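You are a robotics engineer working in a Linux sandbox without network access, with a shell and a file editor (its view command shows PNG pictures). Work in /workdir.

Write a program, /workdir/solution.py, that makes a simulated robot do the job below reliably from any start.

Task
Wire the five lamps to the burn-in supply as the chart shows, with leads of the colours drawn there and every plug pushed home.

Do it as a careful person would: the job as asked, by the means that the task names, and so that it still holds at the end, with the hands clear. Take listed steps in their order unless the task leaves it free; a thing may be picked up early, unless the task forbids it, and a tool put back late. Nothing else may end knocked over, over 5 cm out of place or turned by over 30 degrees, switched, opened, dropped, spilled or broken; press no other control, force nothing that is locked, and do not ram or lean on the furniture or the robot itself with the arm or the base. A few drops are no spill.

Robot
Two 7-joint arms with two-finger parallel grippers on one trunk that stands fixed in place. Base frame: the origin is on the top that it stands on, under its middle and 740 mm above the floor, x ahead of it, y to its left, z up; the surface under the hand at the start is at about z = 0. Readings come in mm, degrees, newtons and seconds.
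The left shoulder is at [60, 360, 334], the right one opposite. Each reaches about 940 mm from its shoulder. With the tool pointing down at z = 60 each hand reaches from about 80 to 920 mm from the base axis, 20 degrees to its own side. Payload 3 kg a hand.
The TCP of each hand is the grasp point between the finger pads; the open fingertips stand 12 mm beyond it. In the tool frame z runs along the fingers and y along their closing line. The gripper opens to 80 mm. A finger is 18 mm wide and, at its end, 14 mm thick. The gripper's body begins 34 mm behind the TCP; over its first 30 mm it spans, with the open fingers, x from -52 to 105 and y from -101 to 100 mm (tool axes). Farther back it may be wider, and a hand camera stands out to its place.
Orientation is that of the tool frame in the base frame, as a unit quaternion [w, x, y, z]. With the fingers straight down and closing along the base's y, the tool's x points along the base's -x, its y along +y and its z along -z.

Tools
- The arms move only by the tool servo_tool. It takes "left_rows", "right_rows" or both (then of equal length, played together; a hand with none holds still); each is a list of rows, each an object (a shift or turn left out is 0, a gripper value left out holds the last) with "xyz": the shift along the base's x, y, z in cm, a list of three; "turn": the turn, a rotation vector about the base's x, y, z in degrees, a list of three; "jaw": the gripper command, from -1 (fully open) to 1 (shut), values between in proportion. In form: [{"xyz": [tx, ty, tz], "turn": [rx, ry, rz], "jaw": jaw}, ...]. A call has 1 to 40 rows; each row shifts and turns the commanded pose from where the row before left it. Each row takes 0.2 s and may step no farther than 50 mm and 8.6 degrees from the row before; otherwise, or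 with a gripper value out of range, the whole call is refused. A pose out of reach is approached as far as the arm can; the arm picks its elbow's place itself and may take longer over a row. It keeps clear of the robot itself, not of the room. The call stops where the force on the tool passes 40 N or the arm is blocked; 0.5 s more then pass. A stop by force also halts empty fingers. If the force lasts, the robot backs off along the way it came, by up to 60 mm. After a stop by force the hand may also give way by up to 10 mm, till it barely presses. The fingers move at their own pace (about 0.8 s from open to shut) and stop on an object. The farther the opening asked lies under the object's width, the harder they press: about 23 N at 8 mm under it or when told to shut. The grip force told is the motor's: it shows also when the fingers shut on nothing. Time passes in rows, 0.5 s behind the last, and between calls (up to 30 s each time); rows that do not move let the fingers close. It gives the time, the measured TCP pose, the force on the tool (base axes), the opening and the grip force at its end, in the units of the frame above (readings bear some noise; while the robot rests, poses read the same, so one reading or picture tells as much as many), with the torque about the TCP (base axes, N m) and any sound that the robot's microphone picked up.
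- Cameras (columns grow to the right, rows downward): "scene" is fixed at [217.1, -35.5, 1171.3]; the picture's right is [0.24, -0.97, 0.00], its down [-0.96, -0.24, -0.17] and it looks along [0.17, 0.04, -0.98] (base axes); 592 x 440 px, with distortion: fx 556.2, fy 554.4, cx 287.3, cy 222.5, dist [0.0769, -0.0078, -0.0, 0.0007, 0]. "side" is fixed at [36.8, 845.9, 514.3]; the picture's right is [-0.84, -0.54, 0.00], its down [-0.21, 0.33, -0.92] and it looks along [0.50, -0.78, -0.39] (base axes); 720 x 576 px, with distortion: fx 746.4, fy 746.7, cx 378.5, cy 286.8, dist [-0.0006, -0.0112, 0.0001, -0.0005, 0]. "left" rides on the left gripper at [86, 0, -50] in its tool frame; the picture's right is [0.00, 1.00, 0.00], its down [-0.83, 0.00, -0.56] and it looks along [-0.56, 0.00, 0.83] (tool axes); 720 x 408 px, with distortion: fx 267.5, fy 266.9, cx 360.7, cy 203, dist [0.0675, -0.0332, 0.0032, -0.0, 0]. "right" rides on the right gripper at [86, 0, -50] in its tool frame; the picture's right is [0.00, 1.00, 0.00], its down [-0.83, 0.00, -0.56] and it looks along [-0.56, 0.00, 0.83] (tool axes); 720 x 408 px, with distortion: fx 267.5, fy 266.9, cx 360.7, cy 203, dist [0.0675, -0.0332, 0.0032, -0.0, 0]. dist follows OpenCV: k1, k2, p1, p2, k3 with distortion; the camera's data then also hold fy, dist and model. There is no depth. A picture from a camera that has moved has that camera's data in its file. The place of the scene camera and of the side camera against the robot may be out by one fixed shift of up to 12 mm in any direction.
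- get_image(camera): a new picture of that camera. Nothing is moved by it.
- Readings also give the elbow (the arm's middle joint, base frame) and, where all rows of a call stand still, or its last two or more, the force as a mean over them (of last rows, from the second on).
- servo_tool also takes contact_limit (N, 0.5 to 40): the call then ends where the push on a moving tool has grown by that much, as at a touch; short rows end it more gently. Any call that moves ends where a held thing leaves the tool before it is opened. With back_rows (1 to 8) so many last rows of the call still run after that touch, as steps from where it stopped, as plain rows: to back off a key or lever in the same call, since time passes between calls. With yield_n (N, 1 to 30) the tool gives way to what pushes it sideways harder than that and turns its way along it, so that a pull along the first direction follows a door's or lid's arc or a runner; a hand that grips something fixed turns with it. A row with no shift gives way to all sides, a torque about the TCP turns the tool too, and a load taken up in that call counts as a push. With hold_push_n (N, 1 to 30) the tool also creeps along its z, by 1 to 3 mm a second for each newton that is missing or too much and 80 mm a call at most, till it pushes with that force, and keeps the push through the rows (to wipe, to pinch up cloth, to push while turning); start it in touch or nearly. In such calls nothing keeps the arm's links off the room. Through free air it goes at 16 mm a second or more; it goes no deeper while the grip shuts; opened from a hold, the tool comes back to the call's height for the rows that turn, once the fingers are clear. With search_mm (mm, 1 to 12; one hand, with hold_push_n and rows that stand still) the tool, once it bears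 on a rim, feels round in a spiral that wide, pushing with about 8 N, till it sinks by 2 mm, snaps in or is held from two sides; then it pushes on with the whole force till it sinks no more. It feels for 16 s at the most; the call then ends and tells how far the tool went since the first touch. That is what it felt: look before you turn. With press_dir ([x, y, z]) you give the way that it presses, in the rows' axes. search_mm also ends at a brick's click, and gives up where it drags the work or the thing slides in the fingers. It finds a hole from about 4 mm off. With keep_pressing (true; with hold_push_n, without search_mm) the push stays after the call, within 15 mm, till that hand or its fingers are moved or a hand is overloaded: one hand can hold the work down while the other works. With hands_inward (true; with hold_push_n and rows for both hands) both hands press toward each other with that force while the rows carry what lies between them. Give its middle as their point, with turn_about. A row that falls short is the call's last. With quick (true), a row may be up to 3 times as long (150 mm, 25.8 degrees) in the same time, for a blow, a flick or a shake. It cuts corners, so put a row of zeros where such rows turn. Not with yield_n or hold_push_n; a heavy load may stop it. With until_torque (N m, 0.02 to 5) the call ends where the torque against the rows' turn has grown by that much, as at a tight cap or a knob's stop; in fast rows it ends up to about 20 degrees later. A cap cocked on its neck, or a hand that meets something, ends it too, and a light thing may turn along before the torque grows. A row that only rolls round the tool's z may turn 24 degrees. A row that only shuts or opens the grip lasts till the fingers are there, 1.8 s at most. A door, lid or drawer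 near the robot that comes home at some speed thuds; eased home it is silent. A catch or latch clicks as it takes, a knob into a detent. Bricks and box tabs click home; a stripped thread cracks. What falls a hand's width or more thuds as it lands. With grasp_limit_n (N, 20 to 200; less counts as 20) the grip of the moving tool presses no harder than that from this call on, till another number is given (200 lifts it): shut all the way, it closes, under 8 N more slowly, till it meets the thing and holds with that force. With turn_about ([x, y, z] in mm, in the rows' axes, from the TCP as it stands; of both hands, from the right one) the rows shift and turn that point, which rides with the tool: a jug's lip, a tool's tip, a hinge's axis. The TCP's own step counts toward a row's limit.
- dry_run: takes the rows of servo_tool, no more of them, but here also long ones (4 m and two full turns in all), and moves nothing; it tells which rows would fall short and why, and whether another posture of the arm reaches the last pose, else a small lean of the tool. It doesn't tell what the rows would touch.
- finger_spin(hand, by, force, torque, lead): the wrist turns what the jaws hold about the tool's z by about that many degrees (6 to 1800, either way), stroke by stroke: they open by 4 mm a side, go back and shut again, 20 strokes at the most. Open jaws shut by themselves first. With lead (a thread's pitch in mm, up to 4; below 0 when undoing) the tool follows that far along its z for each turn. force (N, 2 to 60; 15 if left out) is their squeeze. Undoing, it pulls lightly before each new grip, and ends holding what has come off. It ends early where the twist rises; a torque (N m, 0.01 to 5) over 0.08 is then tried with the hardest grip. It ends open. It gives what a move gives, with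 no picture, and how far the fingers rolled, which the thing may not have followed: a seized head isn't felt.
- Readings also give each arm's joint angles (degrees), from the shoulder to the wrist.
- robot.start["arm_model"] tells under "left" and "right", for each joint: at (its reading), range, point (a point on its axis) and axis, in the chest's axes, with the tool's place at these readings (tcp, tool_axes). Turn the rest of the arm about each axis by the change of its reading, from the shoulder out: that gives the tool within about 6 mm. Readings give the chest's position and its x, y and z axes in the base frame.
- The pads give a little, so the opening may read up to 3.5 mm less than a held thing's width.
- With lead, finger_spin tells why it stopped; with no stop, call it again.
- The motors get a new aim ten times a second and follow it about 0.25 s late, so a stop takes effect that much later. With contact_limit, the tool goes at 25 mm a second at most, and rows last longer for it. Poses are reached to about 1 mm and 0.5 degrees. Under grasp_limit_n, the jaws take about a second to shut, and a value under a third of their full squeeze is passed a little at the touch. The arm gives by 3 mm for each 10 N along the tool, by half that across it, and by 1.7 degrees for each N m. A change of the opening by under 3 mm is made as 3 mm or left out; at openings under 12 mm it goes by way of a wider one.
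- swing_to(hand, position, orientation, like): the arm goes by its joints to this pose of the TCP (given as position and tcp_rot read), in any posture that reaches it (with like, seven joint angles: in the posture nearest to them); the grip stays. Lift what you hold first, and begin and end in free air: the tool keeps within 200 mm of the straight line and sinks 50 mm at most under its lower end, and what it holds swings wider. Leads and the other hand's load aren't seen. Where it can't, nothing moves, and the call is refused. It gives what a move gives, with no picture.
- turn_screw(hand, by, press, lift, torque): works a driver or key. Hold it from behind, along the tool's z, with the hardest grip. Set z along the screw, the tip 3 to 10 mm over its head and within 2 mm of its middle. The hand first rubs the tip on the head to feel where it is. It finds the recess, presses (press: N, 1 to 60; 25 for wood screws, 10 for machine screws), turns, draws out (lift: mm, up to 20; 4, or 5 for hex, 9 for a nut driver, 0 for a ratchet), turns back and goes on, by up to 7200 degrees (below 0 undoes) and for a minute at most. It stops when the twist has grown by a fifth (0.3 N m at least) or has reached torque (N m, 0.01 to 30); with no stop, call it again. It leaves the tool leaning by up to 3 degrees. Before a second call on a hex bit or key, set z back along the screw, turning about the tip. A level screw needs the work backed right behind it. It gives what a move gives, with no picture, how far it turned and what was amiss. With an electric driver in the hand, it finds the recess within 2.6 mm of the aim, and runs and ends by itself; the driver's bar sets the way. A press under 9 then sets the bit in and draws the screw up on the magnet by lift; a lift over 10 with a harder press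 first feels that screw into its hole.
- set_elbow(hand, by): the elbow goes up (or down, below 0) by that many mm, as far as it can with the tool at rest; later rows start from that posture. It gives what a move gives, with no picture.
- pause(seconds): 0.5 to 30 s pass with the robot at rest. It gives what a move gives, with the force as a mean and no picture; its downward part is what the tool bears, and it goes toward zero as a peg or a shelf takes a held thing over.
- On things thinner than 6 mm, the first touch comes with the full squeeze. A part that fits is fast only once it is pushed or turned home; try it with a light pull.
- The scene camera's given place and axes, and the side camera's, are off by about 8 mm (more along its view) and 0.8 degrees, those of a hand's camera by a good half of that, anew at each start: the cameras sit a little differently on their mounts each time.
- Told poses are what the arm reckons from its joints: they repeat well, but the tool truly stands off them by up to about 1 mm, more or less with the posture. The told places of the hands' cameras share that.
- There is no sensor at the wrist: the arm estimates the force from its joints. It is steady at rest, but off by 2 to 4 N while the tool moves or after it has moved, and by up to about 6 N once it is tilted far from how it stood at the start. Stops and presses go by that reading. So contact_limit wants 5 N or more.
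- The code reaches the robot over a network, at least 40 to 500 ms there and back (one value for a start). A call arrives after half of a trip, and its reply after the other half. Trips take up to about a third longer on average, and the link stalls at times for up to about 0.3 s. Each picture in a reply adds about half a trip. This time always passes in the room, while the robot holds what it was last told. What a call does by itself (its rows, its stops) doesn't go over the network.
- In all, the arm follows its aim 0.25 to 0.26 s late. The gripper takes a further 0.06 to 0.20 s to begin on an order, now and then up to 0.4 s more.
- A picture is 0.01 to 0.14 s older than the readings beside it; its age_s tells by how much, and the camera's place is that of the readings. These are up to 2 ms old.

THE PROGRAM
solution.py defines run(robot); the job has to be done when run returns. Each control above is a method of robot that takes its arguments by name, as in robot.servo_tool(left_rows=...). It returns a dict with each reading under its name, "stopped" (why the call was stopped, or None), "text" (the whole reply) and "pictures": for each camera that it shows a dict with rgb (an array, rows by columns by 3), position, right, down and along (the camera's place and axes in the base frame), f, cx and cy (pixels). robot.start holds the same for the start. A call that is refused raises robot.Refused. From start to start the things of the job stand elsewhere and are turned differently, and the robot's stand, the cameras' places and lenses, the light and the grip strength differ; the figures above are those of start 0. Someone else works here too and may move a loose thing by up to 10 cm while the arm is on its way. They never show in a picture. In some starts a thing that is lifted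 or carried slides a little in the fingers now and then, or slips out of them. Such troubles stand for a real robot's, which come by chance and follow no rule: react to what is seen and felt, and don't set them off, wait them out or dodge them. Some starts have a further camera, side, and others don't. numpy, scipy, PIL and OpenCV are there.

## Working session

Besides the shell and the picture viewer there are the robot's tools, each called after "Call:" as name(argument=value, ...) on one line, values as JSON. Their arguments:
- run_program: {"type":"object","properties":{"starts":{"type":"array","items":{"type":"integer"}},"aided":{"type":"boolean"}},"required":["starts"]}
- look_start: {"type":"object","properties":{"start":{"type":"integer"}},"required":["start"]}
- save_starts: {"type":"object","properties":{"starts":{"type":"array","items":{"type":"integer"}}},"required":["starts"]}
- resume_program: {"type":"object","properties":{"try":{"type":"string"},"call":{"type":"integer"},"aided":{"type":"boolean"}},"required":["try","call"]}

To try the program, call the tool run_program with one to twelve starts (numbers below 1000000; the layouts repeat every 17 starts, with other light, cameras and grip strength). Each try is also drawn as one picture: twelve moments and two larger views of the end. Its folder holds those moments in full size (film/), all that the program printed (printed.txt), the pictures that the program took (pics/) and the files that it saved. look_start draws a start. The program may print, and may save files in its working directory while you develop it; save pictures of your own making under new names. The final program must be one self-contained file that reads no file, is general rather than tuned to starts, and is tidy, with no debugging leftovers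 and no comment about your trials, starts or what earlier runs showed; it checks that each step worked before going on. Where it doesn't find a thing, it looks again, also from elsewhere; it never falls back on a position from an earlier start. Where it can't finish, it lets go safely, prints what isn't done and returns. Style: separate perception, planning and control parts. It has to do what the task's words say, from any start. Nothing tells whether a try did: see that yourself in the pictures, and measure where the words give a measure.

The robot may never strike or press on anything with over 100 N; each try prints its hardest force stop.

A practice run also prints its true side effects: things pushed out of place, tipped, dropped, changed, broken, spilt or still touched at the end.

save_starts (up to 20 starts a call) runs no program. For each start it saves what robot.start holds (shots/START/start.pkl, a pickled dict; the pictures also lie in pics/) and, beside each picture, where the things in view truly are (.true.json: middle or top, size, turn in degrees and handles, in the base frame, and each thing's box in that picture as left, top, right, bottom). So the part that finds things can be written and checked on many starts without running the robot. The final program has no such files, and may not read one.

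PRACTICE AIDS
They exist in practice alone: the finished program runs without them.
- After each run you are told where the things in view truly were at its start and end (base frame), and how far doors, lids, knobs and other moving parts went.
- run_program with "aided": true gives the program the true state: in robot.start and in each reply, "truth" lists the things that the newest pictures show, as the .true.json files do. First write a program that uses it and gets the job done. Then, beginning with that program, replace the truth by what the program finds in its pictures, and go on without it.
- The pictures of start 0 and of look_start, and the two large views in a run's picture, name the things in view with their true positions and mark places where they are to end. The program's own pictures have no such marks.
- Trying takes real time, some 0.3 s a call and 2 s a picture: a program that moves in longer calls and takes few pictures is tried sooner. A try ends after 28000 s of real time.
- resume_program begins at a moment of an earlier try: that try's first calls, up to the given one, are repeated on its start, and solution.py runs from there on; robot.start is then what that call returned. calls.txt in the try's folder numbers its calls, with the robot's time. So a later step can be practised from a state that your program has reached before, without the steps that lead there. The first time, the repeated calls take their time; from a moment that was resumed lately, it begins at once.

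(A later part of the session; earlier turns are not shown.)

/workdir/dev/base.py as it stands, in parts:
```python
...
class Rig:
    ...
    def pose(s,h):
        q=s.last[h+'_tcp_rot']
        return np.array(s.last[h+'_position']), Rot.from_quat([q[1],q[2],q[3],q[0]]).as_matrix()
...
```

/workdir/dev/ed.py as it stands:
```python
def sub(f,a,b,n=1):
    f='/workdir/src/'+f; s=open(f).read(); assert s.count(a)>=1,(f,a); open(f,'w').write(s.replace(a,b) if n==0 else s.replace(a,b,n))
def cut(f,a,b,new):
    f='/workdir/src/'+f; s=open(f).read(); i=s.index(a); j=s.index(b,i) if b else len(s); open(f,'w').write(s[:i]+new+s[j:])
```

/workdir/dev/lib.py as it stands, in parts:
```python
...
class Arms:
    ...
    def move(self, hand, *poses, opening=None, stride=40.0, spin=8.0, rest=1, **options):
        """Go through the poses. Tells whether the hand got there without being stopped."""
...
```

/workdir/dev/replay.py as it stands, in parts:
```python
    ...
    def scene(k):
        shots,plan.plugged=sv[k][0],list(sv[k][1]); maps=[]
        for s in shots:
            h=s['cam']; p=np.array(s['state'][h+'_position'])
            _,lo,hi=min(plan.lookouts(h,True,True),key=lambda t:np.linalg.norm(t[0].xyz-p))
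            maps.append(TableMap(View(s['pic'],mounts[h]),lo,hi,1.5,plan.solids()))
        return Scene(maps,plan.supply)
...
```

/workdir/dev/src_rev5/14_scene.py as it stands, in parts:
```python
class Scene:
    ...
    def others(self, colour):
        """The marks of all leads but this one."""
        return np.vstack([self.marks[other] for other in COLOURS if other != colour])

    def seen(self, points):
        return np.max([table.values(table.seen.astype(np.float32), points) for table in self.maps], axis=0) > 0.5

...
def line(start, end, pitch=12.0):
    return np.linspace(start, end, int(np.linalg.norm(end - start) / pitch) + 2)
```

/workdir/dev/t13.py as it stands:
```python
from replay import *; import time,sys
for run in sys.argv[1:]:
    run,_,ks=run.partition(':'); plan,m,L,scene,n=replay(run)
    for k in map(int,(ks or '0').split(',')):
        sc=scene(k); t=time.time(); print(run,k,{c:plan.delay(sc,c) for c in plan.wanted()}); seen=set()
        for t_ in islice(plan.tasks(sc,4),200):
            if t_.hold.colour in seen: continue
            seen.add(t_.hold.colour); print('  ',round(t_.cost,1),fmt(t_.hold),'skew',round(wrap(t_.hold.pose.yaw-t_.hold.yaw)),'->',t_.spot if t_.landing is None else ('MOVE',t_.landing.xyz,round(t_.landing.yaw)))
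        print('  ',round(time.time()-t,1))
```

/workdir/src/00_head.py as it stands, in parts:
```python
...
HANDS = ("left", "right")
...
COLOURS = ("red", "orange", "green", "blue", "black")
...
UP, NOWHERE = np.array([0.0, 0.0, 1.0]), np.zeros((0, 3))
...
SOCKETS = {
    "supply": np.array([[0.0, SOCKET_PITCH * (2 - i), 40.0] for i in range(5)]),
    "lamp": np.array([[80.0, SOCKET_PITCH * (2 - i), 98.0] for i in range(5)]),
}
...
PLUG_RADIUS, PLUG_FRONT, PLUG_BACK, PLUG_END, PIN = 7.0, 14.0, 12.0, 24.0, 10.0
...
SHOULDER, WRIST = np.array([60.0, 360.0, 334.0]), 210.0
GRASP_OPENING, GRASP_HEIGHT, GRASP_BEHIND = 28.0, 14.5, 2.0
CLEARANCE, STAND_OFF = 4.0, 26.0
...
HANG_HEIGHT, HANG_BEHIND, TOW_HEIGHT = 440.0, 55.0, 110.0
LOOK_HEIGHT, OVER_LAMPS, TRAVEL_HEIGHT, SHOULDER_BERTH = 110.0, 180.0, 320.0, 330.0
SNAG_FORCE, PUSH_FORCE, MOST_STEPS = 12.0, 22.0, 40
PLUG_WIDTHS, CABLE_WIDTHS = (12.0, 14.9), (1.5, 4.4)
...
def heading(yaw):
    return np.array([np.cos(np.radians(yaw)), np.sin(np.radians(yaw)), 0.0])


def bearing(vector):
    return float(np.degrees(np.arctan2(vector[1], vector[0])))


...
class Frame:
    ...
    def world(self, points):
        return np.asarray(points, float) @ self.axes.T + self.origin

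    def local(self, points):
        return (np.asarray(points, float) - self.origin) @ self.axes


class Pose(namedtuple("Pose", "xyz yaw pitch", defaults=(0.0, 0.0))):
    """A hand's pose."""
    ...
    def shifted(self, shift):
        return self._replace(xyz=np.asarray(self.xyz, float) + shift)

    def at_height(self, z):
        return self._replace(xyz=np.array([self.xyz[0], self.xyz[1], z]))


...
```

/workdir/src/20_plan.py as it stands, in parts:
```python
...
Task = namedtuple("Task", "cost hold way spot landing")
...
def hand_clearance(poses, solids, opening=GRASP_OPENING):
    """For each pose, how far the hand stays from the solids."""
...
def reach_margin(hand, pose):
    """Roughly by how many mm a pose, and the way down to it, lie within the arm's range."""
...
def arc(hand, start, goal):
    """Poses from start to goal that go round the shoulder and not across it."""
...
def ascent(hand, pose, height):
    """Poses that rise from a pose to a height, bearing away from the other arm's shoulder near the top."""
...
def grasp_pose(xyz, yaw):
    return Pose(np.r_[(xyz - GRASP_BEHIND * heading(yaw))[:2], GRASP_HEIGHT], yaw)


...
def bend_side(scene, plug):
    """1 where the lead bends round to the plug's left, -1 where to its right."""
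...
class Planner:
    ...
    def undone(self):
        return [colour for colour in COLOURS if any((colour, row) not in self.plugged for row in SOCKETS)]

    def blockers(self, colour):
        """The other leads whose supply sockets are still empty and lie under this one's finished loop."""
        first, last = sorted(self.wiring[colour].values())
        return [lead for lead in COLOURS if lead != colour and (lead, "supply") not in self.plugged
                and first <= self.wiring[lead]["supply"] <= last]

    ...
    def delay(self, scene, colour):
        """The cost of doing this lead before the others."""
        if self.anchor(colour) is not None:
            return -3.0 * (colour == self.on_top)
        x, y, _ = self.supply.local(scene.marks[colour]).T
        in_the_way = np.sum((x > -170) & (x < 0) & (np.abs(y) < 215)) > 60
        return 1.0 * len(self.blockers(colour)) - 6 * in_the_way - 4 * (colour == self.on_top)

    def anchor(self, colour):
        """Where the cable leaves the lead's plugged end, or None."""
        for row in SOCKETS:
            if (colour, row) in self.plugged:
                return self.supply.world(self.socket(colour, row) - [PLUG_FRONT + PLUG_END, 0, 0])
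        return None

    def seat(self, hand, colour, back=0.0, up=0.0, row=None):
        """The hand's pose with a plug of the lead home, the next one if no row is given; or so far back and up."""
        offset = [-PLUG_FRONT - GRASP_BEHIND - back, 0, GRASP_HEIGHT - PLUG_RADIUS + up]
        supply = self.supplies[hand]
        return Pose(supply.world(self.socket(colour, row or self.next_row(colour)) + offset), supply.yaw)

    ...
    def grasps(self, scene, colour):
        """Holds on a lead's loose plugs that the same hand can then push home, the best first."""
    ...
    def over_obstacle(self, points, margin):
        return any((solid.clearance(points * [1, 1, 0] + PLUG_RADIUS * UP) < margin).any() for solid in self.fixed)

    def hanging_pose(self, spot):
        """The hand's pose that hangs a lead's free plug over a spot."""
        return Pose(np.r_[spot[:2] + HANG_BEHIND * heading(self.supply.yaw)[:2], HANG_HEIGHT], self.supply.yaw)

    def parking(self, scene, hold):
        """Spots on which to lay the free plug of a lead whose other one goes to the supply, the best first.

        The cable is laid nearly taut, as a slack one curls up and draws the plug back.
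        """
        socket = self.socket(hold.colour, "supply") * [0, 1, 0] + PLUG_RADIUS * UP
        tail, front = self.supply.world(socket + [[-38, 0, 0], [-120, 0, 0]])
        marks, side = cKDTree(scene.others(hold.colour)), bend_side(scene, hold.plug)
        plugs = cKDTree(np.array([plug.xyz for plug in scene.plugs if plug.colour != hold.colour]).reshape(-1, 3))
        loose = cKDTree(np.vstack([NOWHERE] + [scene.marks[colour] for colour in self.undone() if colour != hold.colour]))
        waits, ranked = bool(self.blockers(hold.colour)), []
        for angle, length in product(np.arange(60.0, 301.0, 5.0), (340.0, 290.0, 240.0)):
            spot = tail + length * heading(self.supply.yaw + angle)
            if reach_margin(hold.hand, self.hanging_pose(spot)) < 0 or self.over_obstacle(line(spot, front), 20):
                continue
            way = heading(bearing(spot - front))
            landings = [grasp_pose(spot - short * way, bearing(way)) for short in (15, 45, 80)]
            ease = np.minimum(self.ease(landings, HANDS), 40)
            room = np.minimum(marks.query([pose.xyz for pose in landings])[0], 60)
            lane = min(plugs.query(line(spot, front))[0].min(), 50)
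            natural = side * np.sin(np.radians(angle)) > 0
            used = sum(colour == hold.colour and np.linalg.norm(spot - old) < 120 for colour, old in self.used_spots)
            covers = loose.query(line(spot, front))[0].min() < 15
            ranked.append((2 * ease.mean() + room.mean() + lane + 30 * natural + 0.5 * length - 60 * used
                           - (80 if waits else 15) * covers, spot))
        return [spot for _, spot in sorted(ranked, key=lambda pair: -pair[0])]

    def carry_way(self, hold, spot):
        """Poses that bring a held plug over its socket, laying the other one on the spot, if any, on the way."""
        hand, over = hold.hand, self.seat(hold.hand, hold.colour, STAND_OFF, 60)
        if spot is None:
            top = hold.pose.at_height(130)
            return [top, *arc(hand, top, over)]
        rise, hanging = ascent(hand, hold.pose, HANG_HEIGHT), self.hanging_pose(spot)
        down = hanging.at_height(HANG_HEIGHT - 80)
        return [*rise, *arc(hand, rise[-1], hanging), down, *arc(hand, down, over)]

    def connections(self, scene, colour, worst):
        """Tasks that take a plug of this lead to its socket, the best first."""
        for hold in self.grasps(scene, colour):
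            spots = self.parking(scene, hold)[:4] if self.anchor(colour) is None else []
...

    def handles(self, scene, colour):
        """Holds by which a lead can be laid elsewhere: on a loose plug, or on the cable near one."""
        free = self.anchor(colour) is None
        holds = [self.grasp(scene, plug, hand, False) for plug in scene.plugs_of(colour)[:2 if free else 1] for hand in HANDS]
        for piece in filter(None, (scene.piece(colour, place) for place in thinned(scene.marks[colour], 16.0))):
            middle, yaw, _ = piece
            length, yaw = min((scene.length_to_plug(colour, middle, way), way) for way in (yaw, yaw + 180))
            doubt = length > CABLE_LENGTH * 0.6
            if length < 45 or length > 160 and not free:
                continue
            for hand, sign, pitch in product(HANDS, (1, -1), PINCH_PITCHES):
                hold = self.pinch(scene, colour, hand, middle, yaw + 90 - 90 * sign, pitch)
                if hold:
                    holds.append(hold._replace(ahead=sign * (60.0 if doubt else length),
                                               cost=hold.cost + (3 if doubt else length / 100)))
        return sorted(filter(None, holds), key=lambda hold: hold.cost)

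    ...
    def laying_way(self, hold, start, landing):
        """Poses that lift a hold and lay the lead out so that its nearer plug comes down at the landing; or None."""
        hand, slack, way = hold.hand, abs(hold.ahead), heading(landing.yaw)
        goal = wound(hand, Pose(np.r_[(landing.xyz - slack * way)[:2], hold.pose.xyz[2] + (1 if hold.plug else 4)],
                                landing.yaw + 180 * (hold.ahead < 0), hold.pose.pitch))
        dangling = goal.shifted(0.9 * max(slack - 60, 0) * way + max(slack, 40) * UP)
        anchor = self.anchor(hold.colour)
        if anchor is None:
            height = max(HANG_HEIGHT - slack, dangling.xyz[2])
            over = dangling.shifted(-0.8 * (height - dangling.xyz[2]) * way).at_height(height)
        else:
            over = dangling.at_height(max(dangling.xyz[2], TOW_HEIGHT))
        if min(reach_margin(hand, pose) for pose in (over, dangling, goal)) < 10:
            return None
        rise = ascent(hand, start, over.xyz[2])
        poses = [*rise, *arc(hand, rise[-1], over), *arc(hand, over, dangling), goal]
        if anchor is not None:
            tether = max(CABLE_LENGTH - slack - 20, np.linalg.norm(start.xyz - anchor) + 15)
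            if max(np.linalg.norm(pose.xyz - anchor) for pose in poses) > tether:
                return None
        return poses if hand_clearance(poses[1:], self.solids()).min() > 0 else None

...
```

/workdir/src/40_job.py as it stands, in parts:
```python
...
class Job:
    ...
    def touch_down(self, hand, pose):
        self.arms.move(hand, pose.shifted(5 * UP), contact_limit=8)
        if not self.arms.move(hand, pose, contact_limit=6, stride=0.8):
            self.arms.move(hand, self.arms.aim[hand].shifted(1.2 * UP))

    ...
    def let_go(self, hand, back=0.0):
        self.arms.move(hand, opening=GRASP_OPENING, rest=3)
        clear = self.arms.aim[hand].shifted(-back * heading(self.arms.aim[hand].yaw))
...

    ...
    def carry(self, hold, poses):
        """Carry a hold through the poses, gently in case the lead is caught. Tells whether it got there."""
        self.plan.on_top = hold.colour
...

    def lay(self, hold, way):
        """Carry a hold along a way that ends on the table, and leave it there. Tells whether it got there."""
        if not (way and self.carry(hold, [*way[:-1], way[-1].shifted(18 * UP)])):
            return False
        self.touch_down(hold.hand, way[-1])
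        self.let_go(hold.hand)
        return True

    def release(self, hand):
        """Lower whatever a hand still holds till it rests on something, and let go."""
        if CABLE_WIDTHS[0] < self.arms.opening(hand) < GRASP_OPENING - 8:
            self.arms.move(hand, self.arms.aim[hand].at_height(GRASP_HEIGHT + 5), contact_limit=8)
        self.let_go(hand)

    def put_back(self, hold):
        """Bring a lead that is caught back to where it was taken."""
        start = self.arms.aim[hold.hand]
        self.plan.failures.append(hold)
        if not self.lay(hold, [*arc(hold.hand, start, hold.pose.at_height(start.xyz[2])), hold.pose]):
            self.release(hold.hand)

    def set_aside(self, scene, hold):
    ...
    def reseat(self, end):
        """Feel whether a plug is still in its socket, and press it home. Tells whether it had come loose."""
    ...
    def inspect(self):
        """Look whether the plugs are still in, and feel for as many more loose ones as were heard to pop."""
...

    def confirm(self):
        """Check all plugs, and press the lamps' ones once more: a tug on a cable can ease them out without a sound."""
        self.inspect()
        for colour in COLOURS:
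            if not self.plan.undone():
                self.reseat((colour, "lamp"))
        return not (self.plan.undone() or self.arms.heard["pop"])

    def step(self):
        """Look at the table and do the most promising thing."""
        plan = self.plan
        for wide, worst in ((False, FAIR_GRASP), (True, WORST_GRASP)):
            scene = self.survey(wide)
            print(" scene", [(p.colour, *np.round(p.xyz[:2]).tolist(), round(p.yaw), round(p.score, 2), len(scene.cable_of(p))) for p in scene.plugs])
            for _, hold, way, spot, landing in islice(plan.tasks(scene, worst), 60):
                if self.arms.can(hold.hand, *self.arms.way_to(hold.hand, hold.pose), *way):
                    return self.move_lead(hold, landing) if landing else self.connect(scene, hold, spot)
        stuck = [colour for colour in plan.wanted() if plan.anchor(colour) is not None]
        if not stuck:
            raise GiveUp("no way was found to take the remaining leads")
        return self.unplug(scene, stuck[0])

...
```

View /workdir/v/a.png

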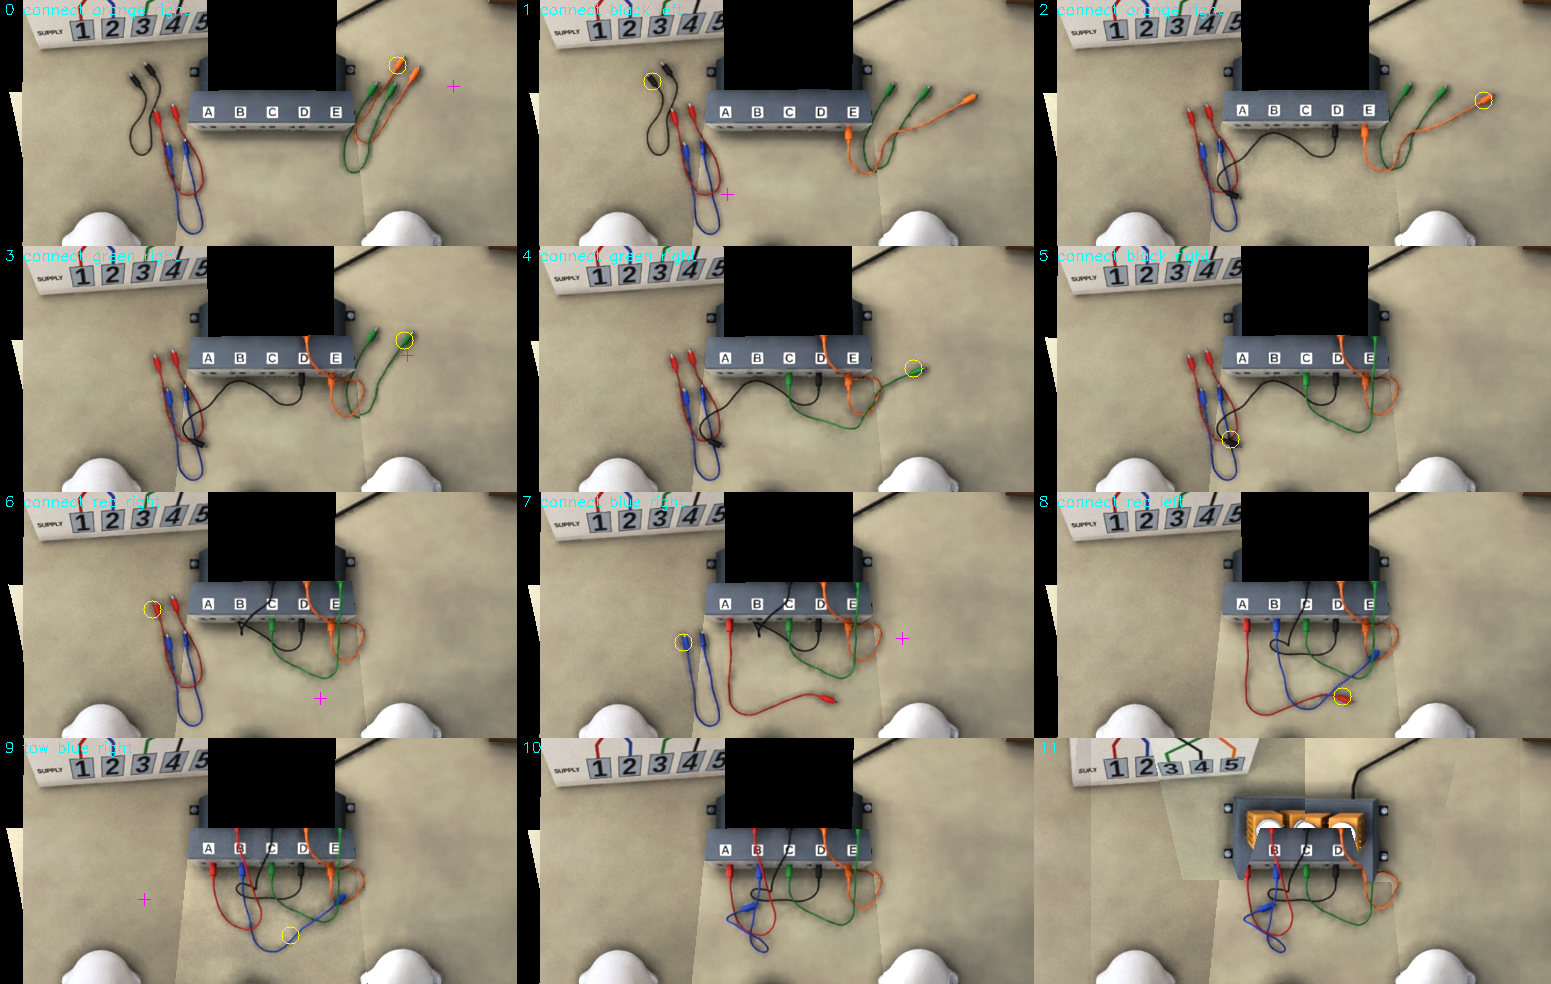

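```bash
cd /workdir; cp -r src dev/src_rev6; cat > /tmp/e1.py <<'EOF'
exec(open('/workdir/dev/ed.py').read())
cut('20_plan.py','    def parking(self, scene, hold):','    def handles(self','''    def parking(self, scene, hold):
        """Spots on which to lay the free plug of a lead whose other one goes to the supply; with costs, the best first.

        The cable is laid nearly taut, as a slack one curls up and draws the plug back.
        """
        socket = self.socket(hold.colour, "supply") * [0, 1, 0] + PLUG_RADIUS * UP
        tail, front = self.supply.world(socket + [[-38, 0, 0], [-120, 0, 0]])
        marks, side = cKDTree(scene.others(hold.colour)), bend_side(scene, hold.plug)
        plugs = cKDTree(np.array([plug.xyz for plug in scene.plugs if plug.colour != hold.colour]).reshape(-1, 3))
        loose = scene.tree(colour for colour in self.undone() if colour != hold.colour)
        loops = scene.tree(colour for colour in COLOURS if colour not in self.undone())
        waits, ranked = bool(self.blockers(hold.colour)), []
        for angle, length in product(np.arange(60.0, 301.0, 5.0), (340.0, 290.0, 240.0)):
            spot = tail + length * heading(self.supply.yaw + angle)
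            lane, way = line(spot, front), heading(bearing(spot - front))
            if reach_margin(hold.hand, self.hanging_pose(spot)) < 0 or self.over_obstacle(lane, 20):
                continue
            landings = [grasp_pose(spot - short * way, bearing(way)) for short in (15, 45, 80)]
            ease = np.minimum(self.ease(landings, HANDS), 40)
            room = np.minimum(marks.query([pose.xyz for pose in landings])[0], 60)
            natural = side * np.sin(np.radians(angle)) > 0
            used = sum(colour == hold.colour and np.linalg.norm(spot - old) < 120 for colour, old in self.used_spots)
            covers, tangles = loose.query(lane)[0].min() < 15, np.sum(loops.query(lane)[0] < 30)
            worth = (2 * ease.mean() + room.mean() + min(plugs.query(lane)[0].min(), 50) + 10 * natural + 0.5 * length
                     - 60 * used - (80 if waits else 15) * covers - 6 * tangles)
            ranked.append((max(0, 340 - worth) / 60 - worth / 1000, spot))
        return sorted(ranked, key=lambda pair: pair[0])

    def round_supply(self, hand, start, goal):
        """Poses from start to goal that lead a hanging lead past the supply's front and not over it."""
        ends, poses = self.supply.local([start.xyz, goal.xyz]), []
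        for y in np.array([-1.0, 1.0]) * np.sign(ends[1, 1] - ends[0, 1]) * SUPPLY_BERTH[1]:
            part = (y - ends[0, 1]) / (ends[1, 1] - ends[0, 1] or np.inf)
            x, _, z = ends[0] + part * (ends[1] - ends[0])
            if 0 < part < 1 and x > SUPPLY_BERTH[0]:
                poses.append(Pose(self.supply.world([SUPPLY_BERTH[0], y, z]), start.yaw + part * (goal.yaw - start.yaw),
                                  start.pitch))
        stops = [start, *(pose for pose in poses if reach_margin(hand, pose) > 0), goal]
        return [pose for leg in zip(stops, stops[1:]) for pose in arc(hand, *leg)]

    def carry_way(self, hold, spot):
        """Poses that bring a held plug over its socket, laying the other one on the spot, if any, on the way."""
        hand, over = hold.hand, self.seat(hold.hand, hold.colour, STAND_OFF, 60)
        if spot is None:
            top = hold.pose.at_height(130)
            return [top, *arc(hand, top, over)]
        rise, hanging = ascent(hand, hold.pose, HANG_HEIGHT), self.hanging_pose(spot)
        down = hanging.at_height(HANG_HEIGHT - 80)
        return [*rise, *self.round_supply(hand, rise[-1], hanging), down, *arc(hand, down, over)]

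    def connections(self, scene, colour, worst):
        """Tasks that take a plug of this lead to its socket, the best first."""
        tasks = []
        for hold in self.grasps(scene, colour):
            spots = (self.parking(scene, hold)[:4] or [(4.0, None)]) if self.anchor(colour) is None else [(0.0, None)]
            for cost, spot in spots if hold.cost < worst else []:
                way = self.carry_way(hold, spot)
                if hand_clearance(way, self.fixed).min() > 0:
                    tasks.append(Task(hold.cost + cost, hold, [*way, self.seat(hold.hand, colour, STAND_OFF)], spot, None))
        return sorted(tasks, key=lambda task: task.cost)

''')
sub('20_plan.py',"poses = [*rise, *arc(hand, rise[-1], over), *arc(hand, over, dangling), goal]","poses = [*rise, *self.round_supply(hand, rise[-1], over), *arc(hand, over, dangling), goal]")
sub('14_scene.py','''    def seen(self''','''    def tree(self, colours):
        """The marks of some leads, ready for asking how far off they lie."""
        return cKDTree(np.vstack([NOWHERE] + [self.marks[colour] for colour in colours]))

    def seen(self''')
sub('00_head.py',"SNAG_FORCE,","SUPPLY_BERTH = (-40.0, 200.0)\nSNAG_FORCE,")
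EOF
python3 /tmp/e1.py; dev/build.sh dev/debug.py; cd dev; python3 t13.py 015_start28:0,1,3,6,7 015_start23:0,1,3,6,7
```

```text
015_start28 0 {'red': -5.0, 'orange': -5.0, 'green': -4.0, 'blue': -5.0, 'black': 1.0}
   -3.9 orange right [ 482.3 -353.5   14.5] yaw -32 p 0.0 op 28.0 cost 0.5 ahead 0 skew 0 -> [ 432.  -488.7    7. ]
   -0.1 blue right [160.6 129.6  14.9] yaw 15 p 18.0 op 28.0 cost 2.9 ahead 115 skew 0 -> ('MOVE', array([ 400., -450.,    7.]), 30)
   0.9 green right [ 419.9 -334.1   14.5] yaw -27 p 0.0 op 28.0 cost 3.8 ahead 0 skew 0 -> [ 289.  -389.5    7. ]
   1.4 red left [357.2 234.2  14.5] yaw 18 p 0.0 op 44.0 cost 4.4 ahead 0 skew 0 -> ('MOVE', array([400., 350.,   7.]), -60)
   2.9 black right [444.9 275.3  14.5] yaw 36 p 0.0 op 28.0 cost 0.9 ahead 0 skew 0 -> [ 405.  -434.8    7. ]
   29.7
015_start28 1 {'black': 1.0}
   3.0 black left [445.  275.2  14.5] yaw 37 p 0.0 op 28.0 cost 0.5 ahead 0 skew 0 -> [172.6  94.2   7. ]
   4.8
015_start28 3 {'green': -6.0}
   -4.3 green right [ 413.6 -371.3   14.5] yaw -38 p 0.0 op 28.0 cost 0.5 ahead 0 skew 0 -> [294.  290.5   7. ]
   5.2
015_start28 6 {'red': -5.0, 'blue': -5.0}
   -2.2 red right [357.3 234.3  14.5] yaw 18 p 0.0 op 44.0 cost 1.6 ahead 0 skew 0 -> [ 145.6 -169.6    7. ]
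   -0.2 blue right [154.1 128.2  13. ] yaw 203 p 0.0 op 28.0 cost 2.8 ahead -127 skew 0 -> ('MOVE', array([450., 350.,   7.]), 30)
   19.3
015_start28 7 {'blue': -6.0}
   -2.7 blue right [278.1 199.6  14.5] yaw 1 p 0.0 op 32.0 cost 1.9 ahead 0 skew -12 -> [293.8 255.5   7. ]
   3.8
015_start23 0 {'red': 1.0, 'orange': 1.0, 'green': 2.0, 'blue': 1.0, 'black': 1.0}
   1.1 black left [402.1 439.   14.5] yaw 13 p 0.0 op 28.0 cost 0.4 ahead 0 skew 0 -> [199.3 193.1   7. ]
   1.2 orange right [ 450.1 -385.3   14.5] yaw 20 p 0.0 op 28.0 cost 0.6 ahead 0 skew 0 -> [226.6 139.4   7. ]
   2.9 red left [466.8 232.8  14.5] yaw -18 p 0.0 op 60.0 cost 2.2 ahead 0 skew 0 -> [ 219.8 -182.9    7. ]
   3.1 green right [ 424.7 -333.4   14.5] yaw 12 p 0.0 op 44.0 cost 1.1 ahead 0 skew 0 -> [198.  201.1   7. ]
   4.8 blue right [371.2 255.1  14.5] yaw -6 p 0.0 op 28.0 cost 3.8 ahead 0 skew 0 -> [ 204.7 -181.6    7. ]
   21.0
015_start23 1 {'green': 1.0}
   3.5 green right [ 422.8 -332.6   14.5] yaw 0 p 0.0 op 48.0 cost 1.8 ahead 0 skew -12 -> [241.5 167.4   7. ]
   4.2
015_start23 3 {'orange': 0.0}
   0.2 orange right [ 450.6 -385.    14.5] yaw 20 p 0.0 op 28.0 cost 0.6 ahead 0 skew 0 -> [ 429.9 -508.8    7. ]
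   3.9
015_start23 6 {'red': 1.0, 'blue': 1.0}
   3.3 red left [466.8 232.9  14.5] yaw -18 p 0.0 op 60.0 cost 2.3 ahead 0 skew 0 -> [ 172.3 -214.4    7. ]
   5.3 blue right [371.1 254.9  14.5] yaw -6 p 0.0 op 28.0 cost 3.8 ahead 0 skew 0 -> [188.7 198.9   7. ]
   12.2
015_start23 7 {'blue': 0.0}
   0.5 blue left [370.3 257.3  14.5] yaw -4 p 0.0 op 28.0 cost 0.9 ahead 0 skew 0 -> [402.2 349.5   7. ]
   4.1
```

```bash
cd /workdir; cat > /tmp/e2.py <<'EOF'
exec(open('/workdir/dev/ed.py').read())
sub('20_plan.py',"return -3.0 * (colour == self.on_top)","return -6.0 * (colour == self.on_top)")
cut('40_job.py','    def lay(self, hold, way):','    def put_back','''    def lay(self, hold, way):
        """Carry a hold along a way that ends on the table, and leave it there. Tells whether it got there.

        A cable is let go a little above the table: pressed down, it springs up and hooks onto a finger.
        """
        if not (way and self.carry(hold, [*way[:-1], way[-1].shifted((18 if hold.plug else CABLE_DROP) * UP)])):
            return False
        if hold.plug:
            self.touch_down(hold.hand, way[-1])
        self.let_go(hold.hand)
        return True

    def release(self, hand):
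        """Lower whatever a hand still holds till it rests on something, and let go."""
        opening = self.arms.opening(hand)
        if CABLE_WIDTHS[0] < opening < GRASP_OPENING - 8:
            height = GRASP_HEIGHT + (CABLE_DROP if opening < CABLE_WIDTHS[1] else 5)
            self.arms.move(hand, self.arms.aim[hand].at_height(height), contact_limit=8)
        self.let_go(hand)

''')
sub('00_head.py',"GRASP_OPENING, GRASP_HEIGHT, GRASP_BEHIND = 28.0, 14.5, 2.0","GRASP_OPENING, GRASP_HEIGHT, GRASP_BEHIND, CABLE_DROP = 28.0, 14.5, 2.0, 40.0")
cut('40_job.py','    def confirm(self):','    def step(self)','''    def confirm(self):
        """Check all plugs, and press each once more: a tug on a cable can ease them out without a sound."""
        self.inspect()
        for row, colour in product(SOCKETS, COLOURS):
            if not self.plan.undone():
                self.reseat((colour, row))
        return not (self.plan.undone() or self.arms.heard["pop"])

''')
EOF
python3 /tmp/e2.py; dev/build.sh dev/debug.py
```

```text
(no output)
```

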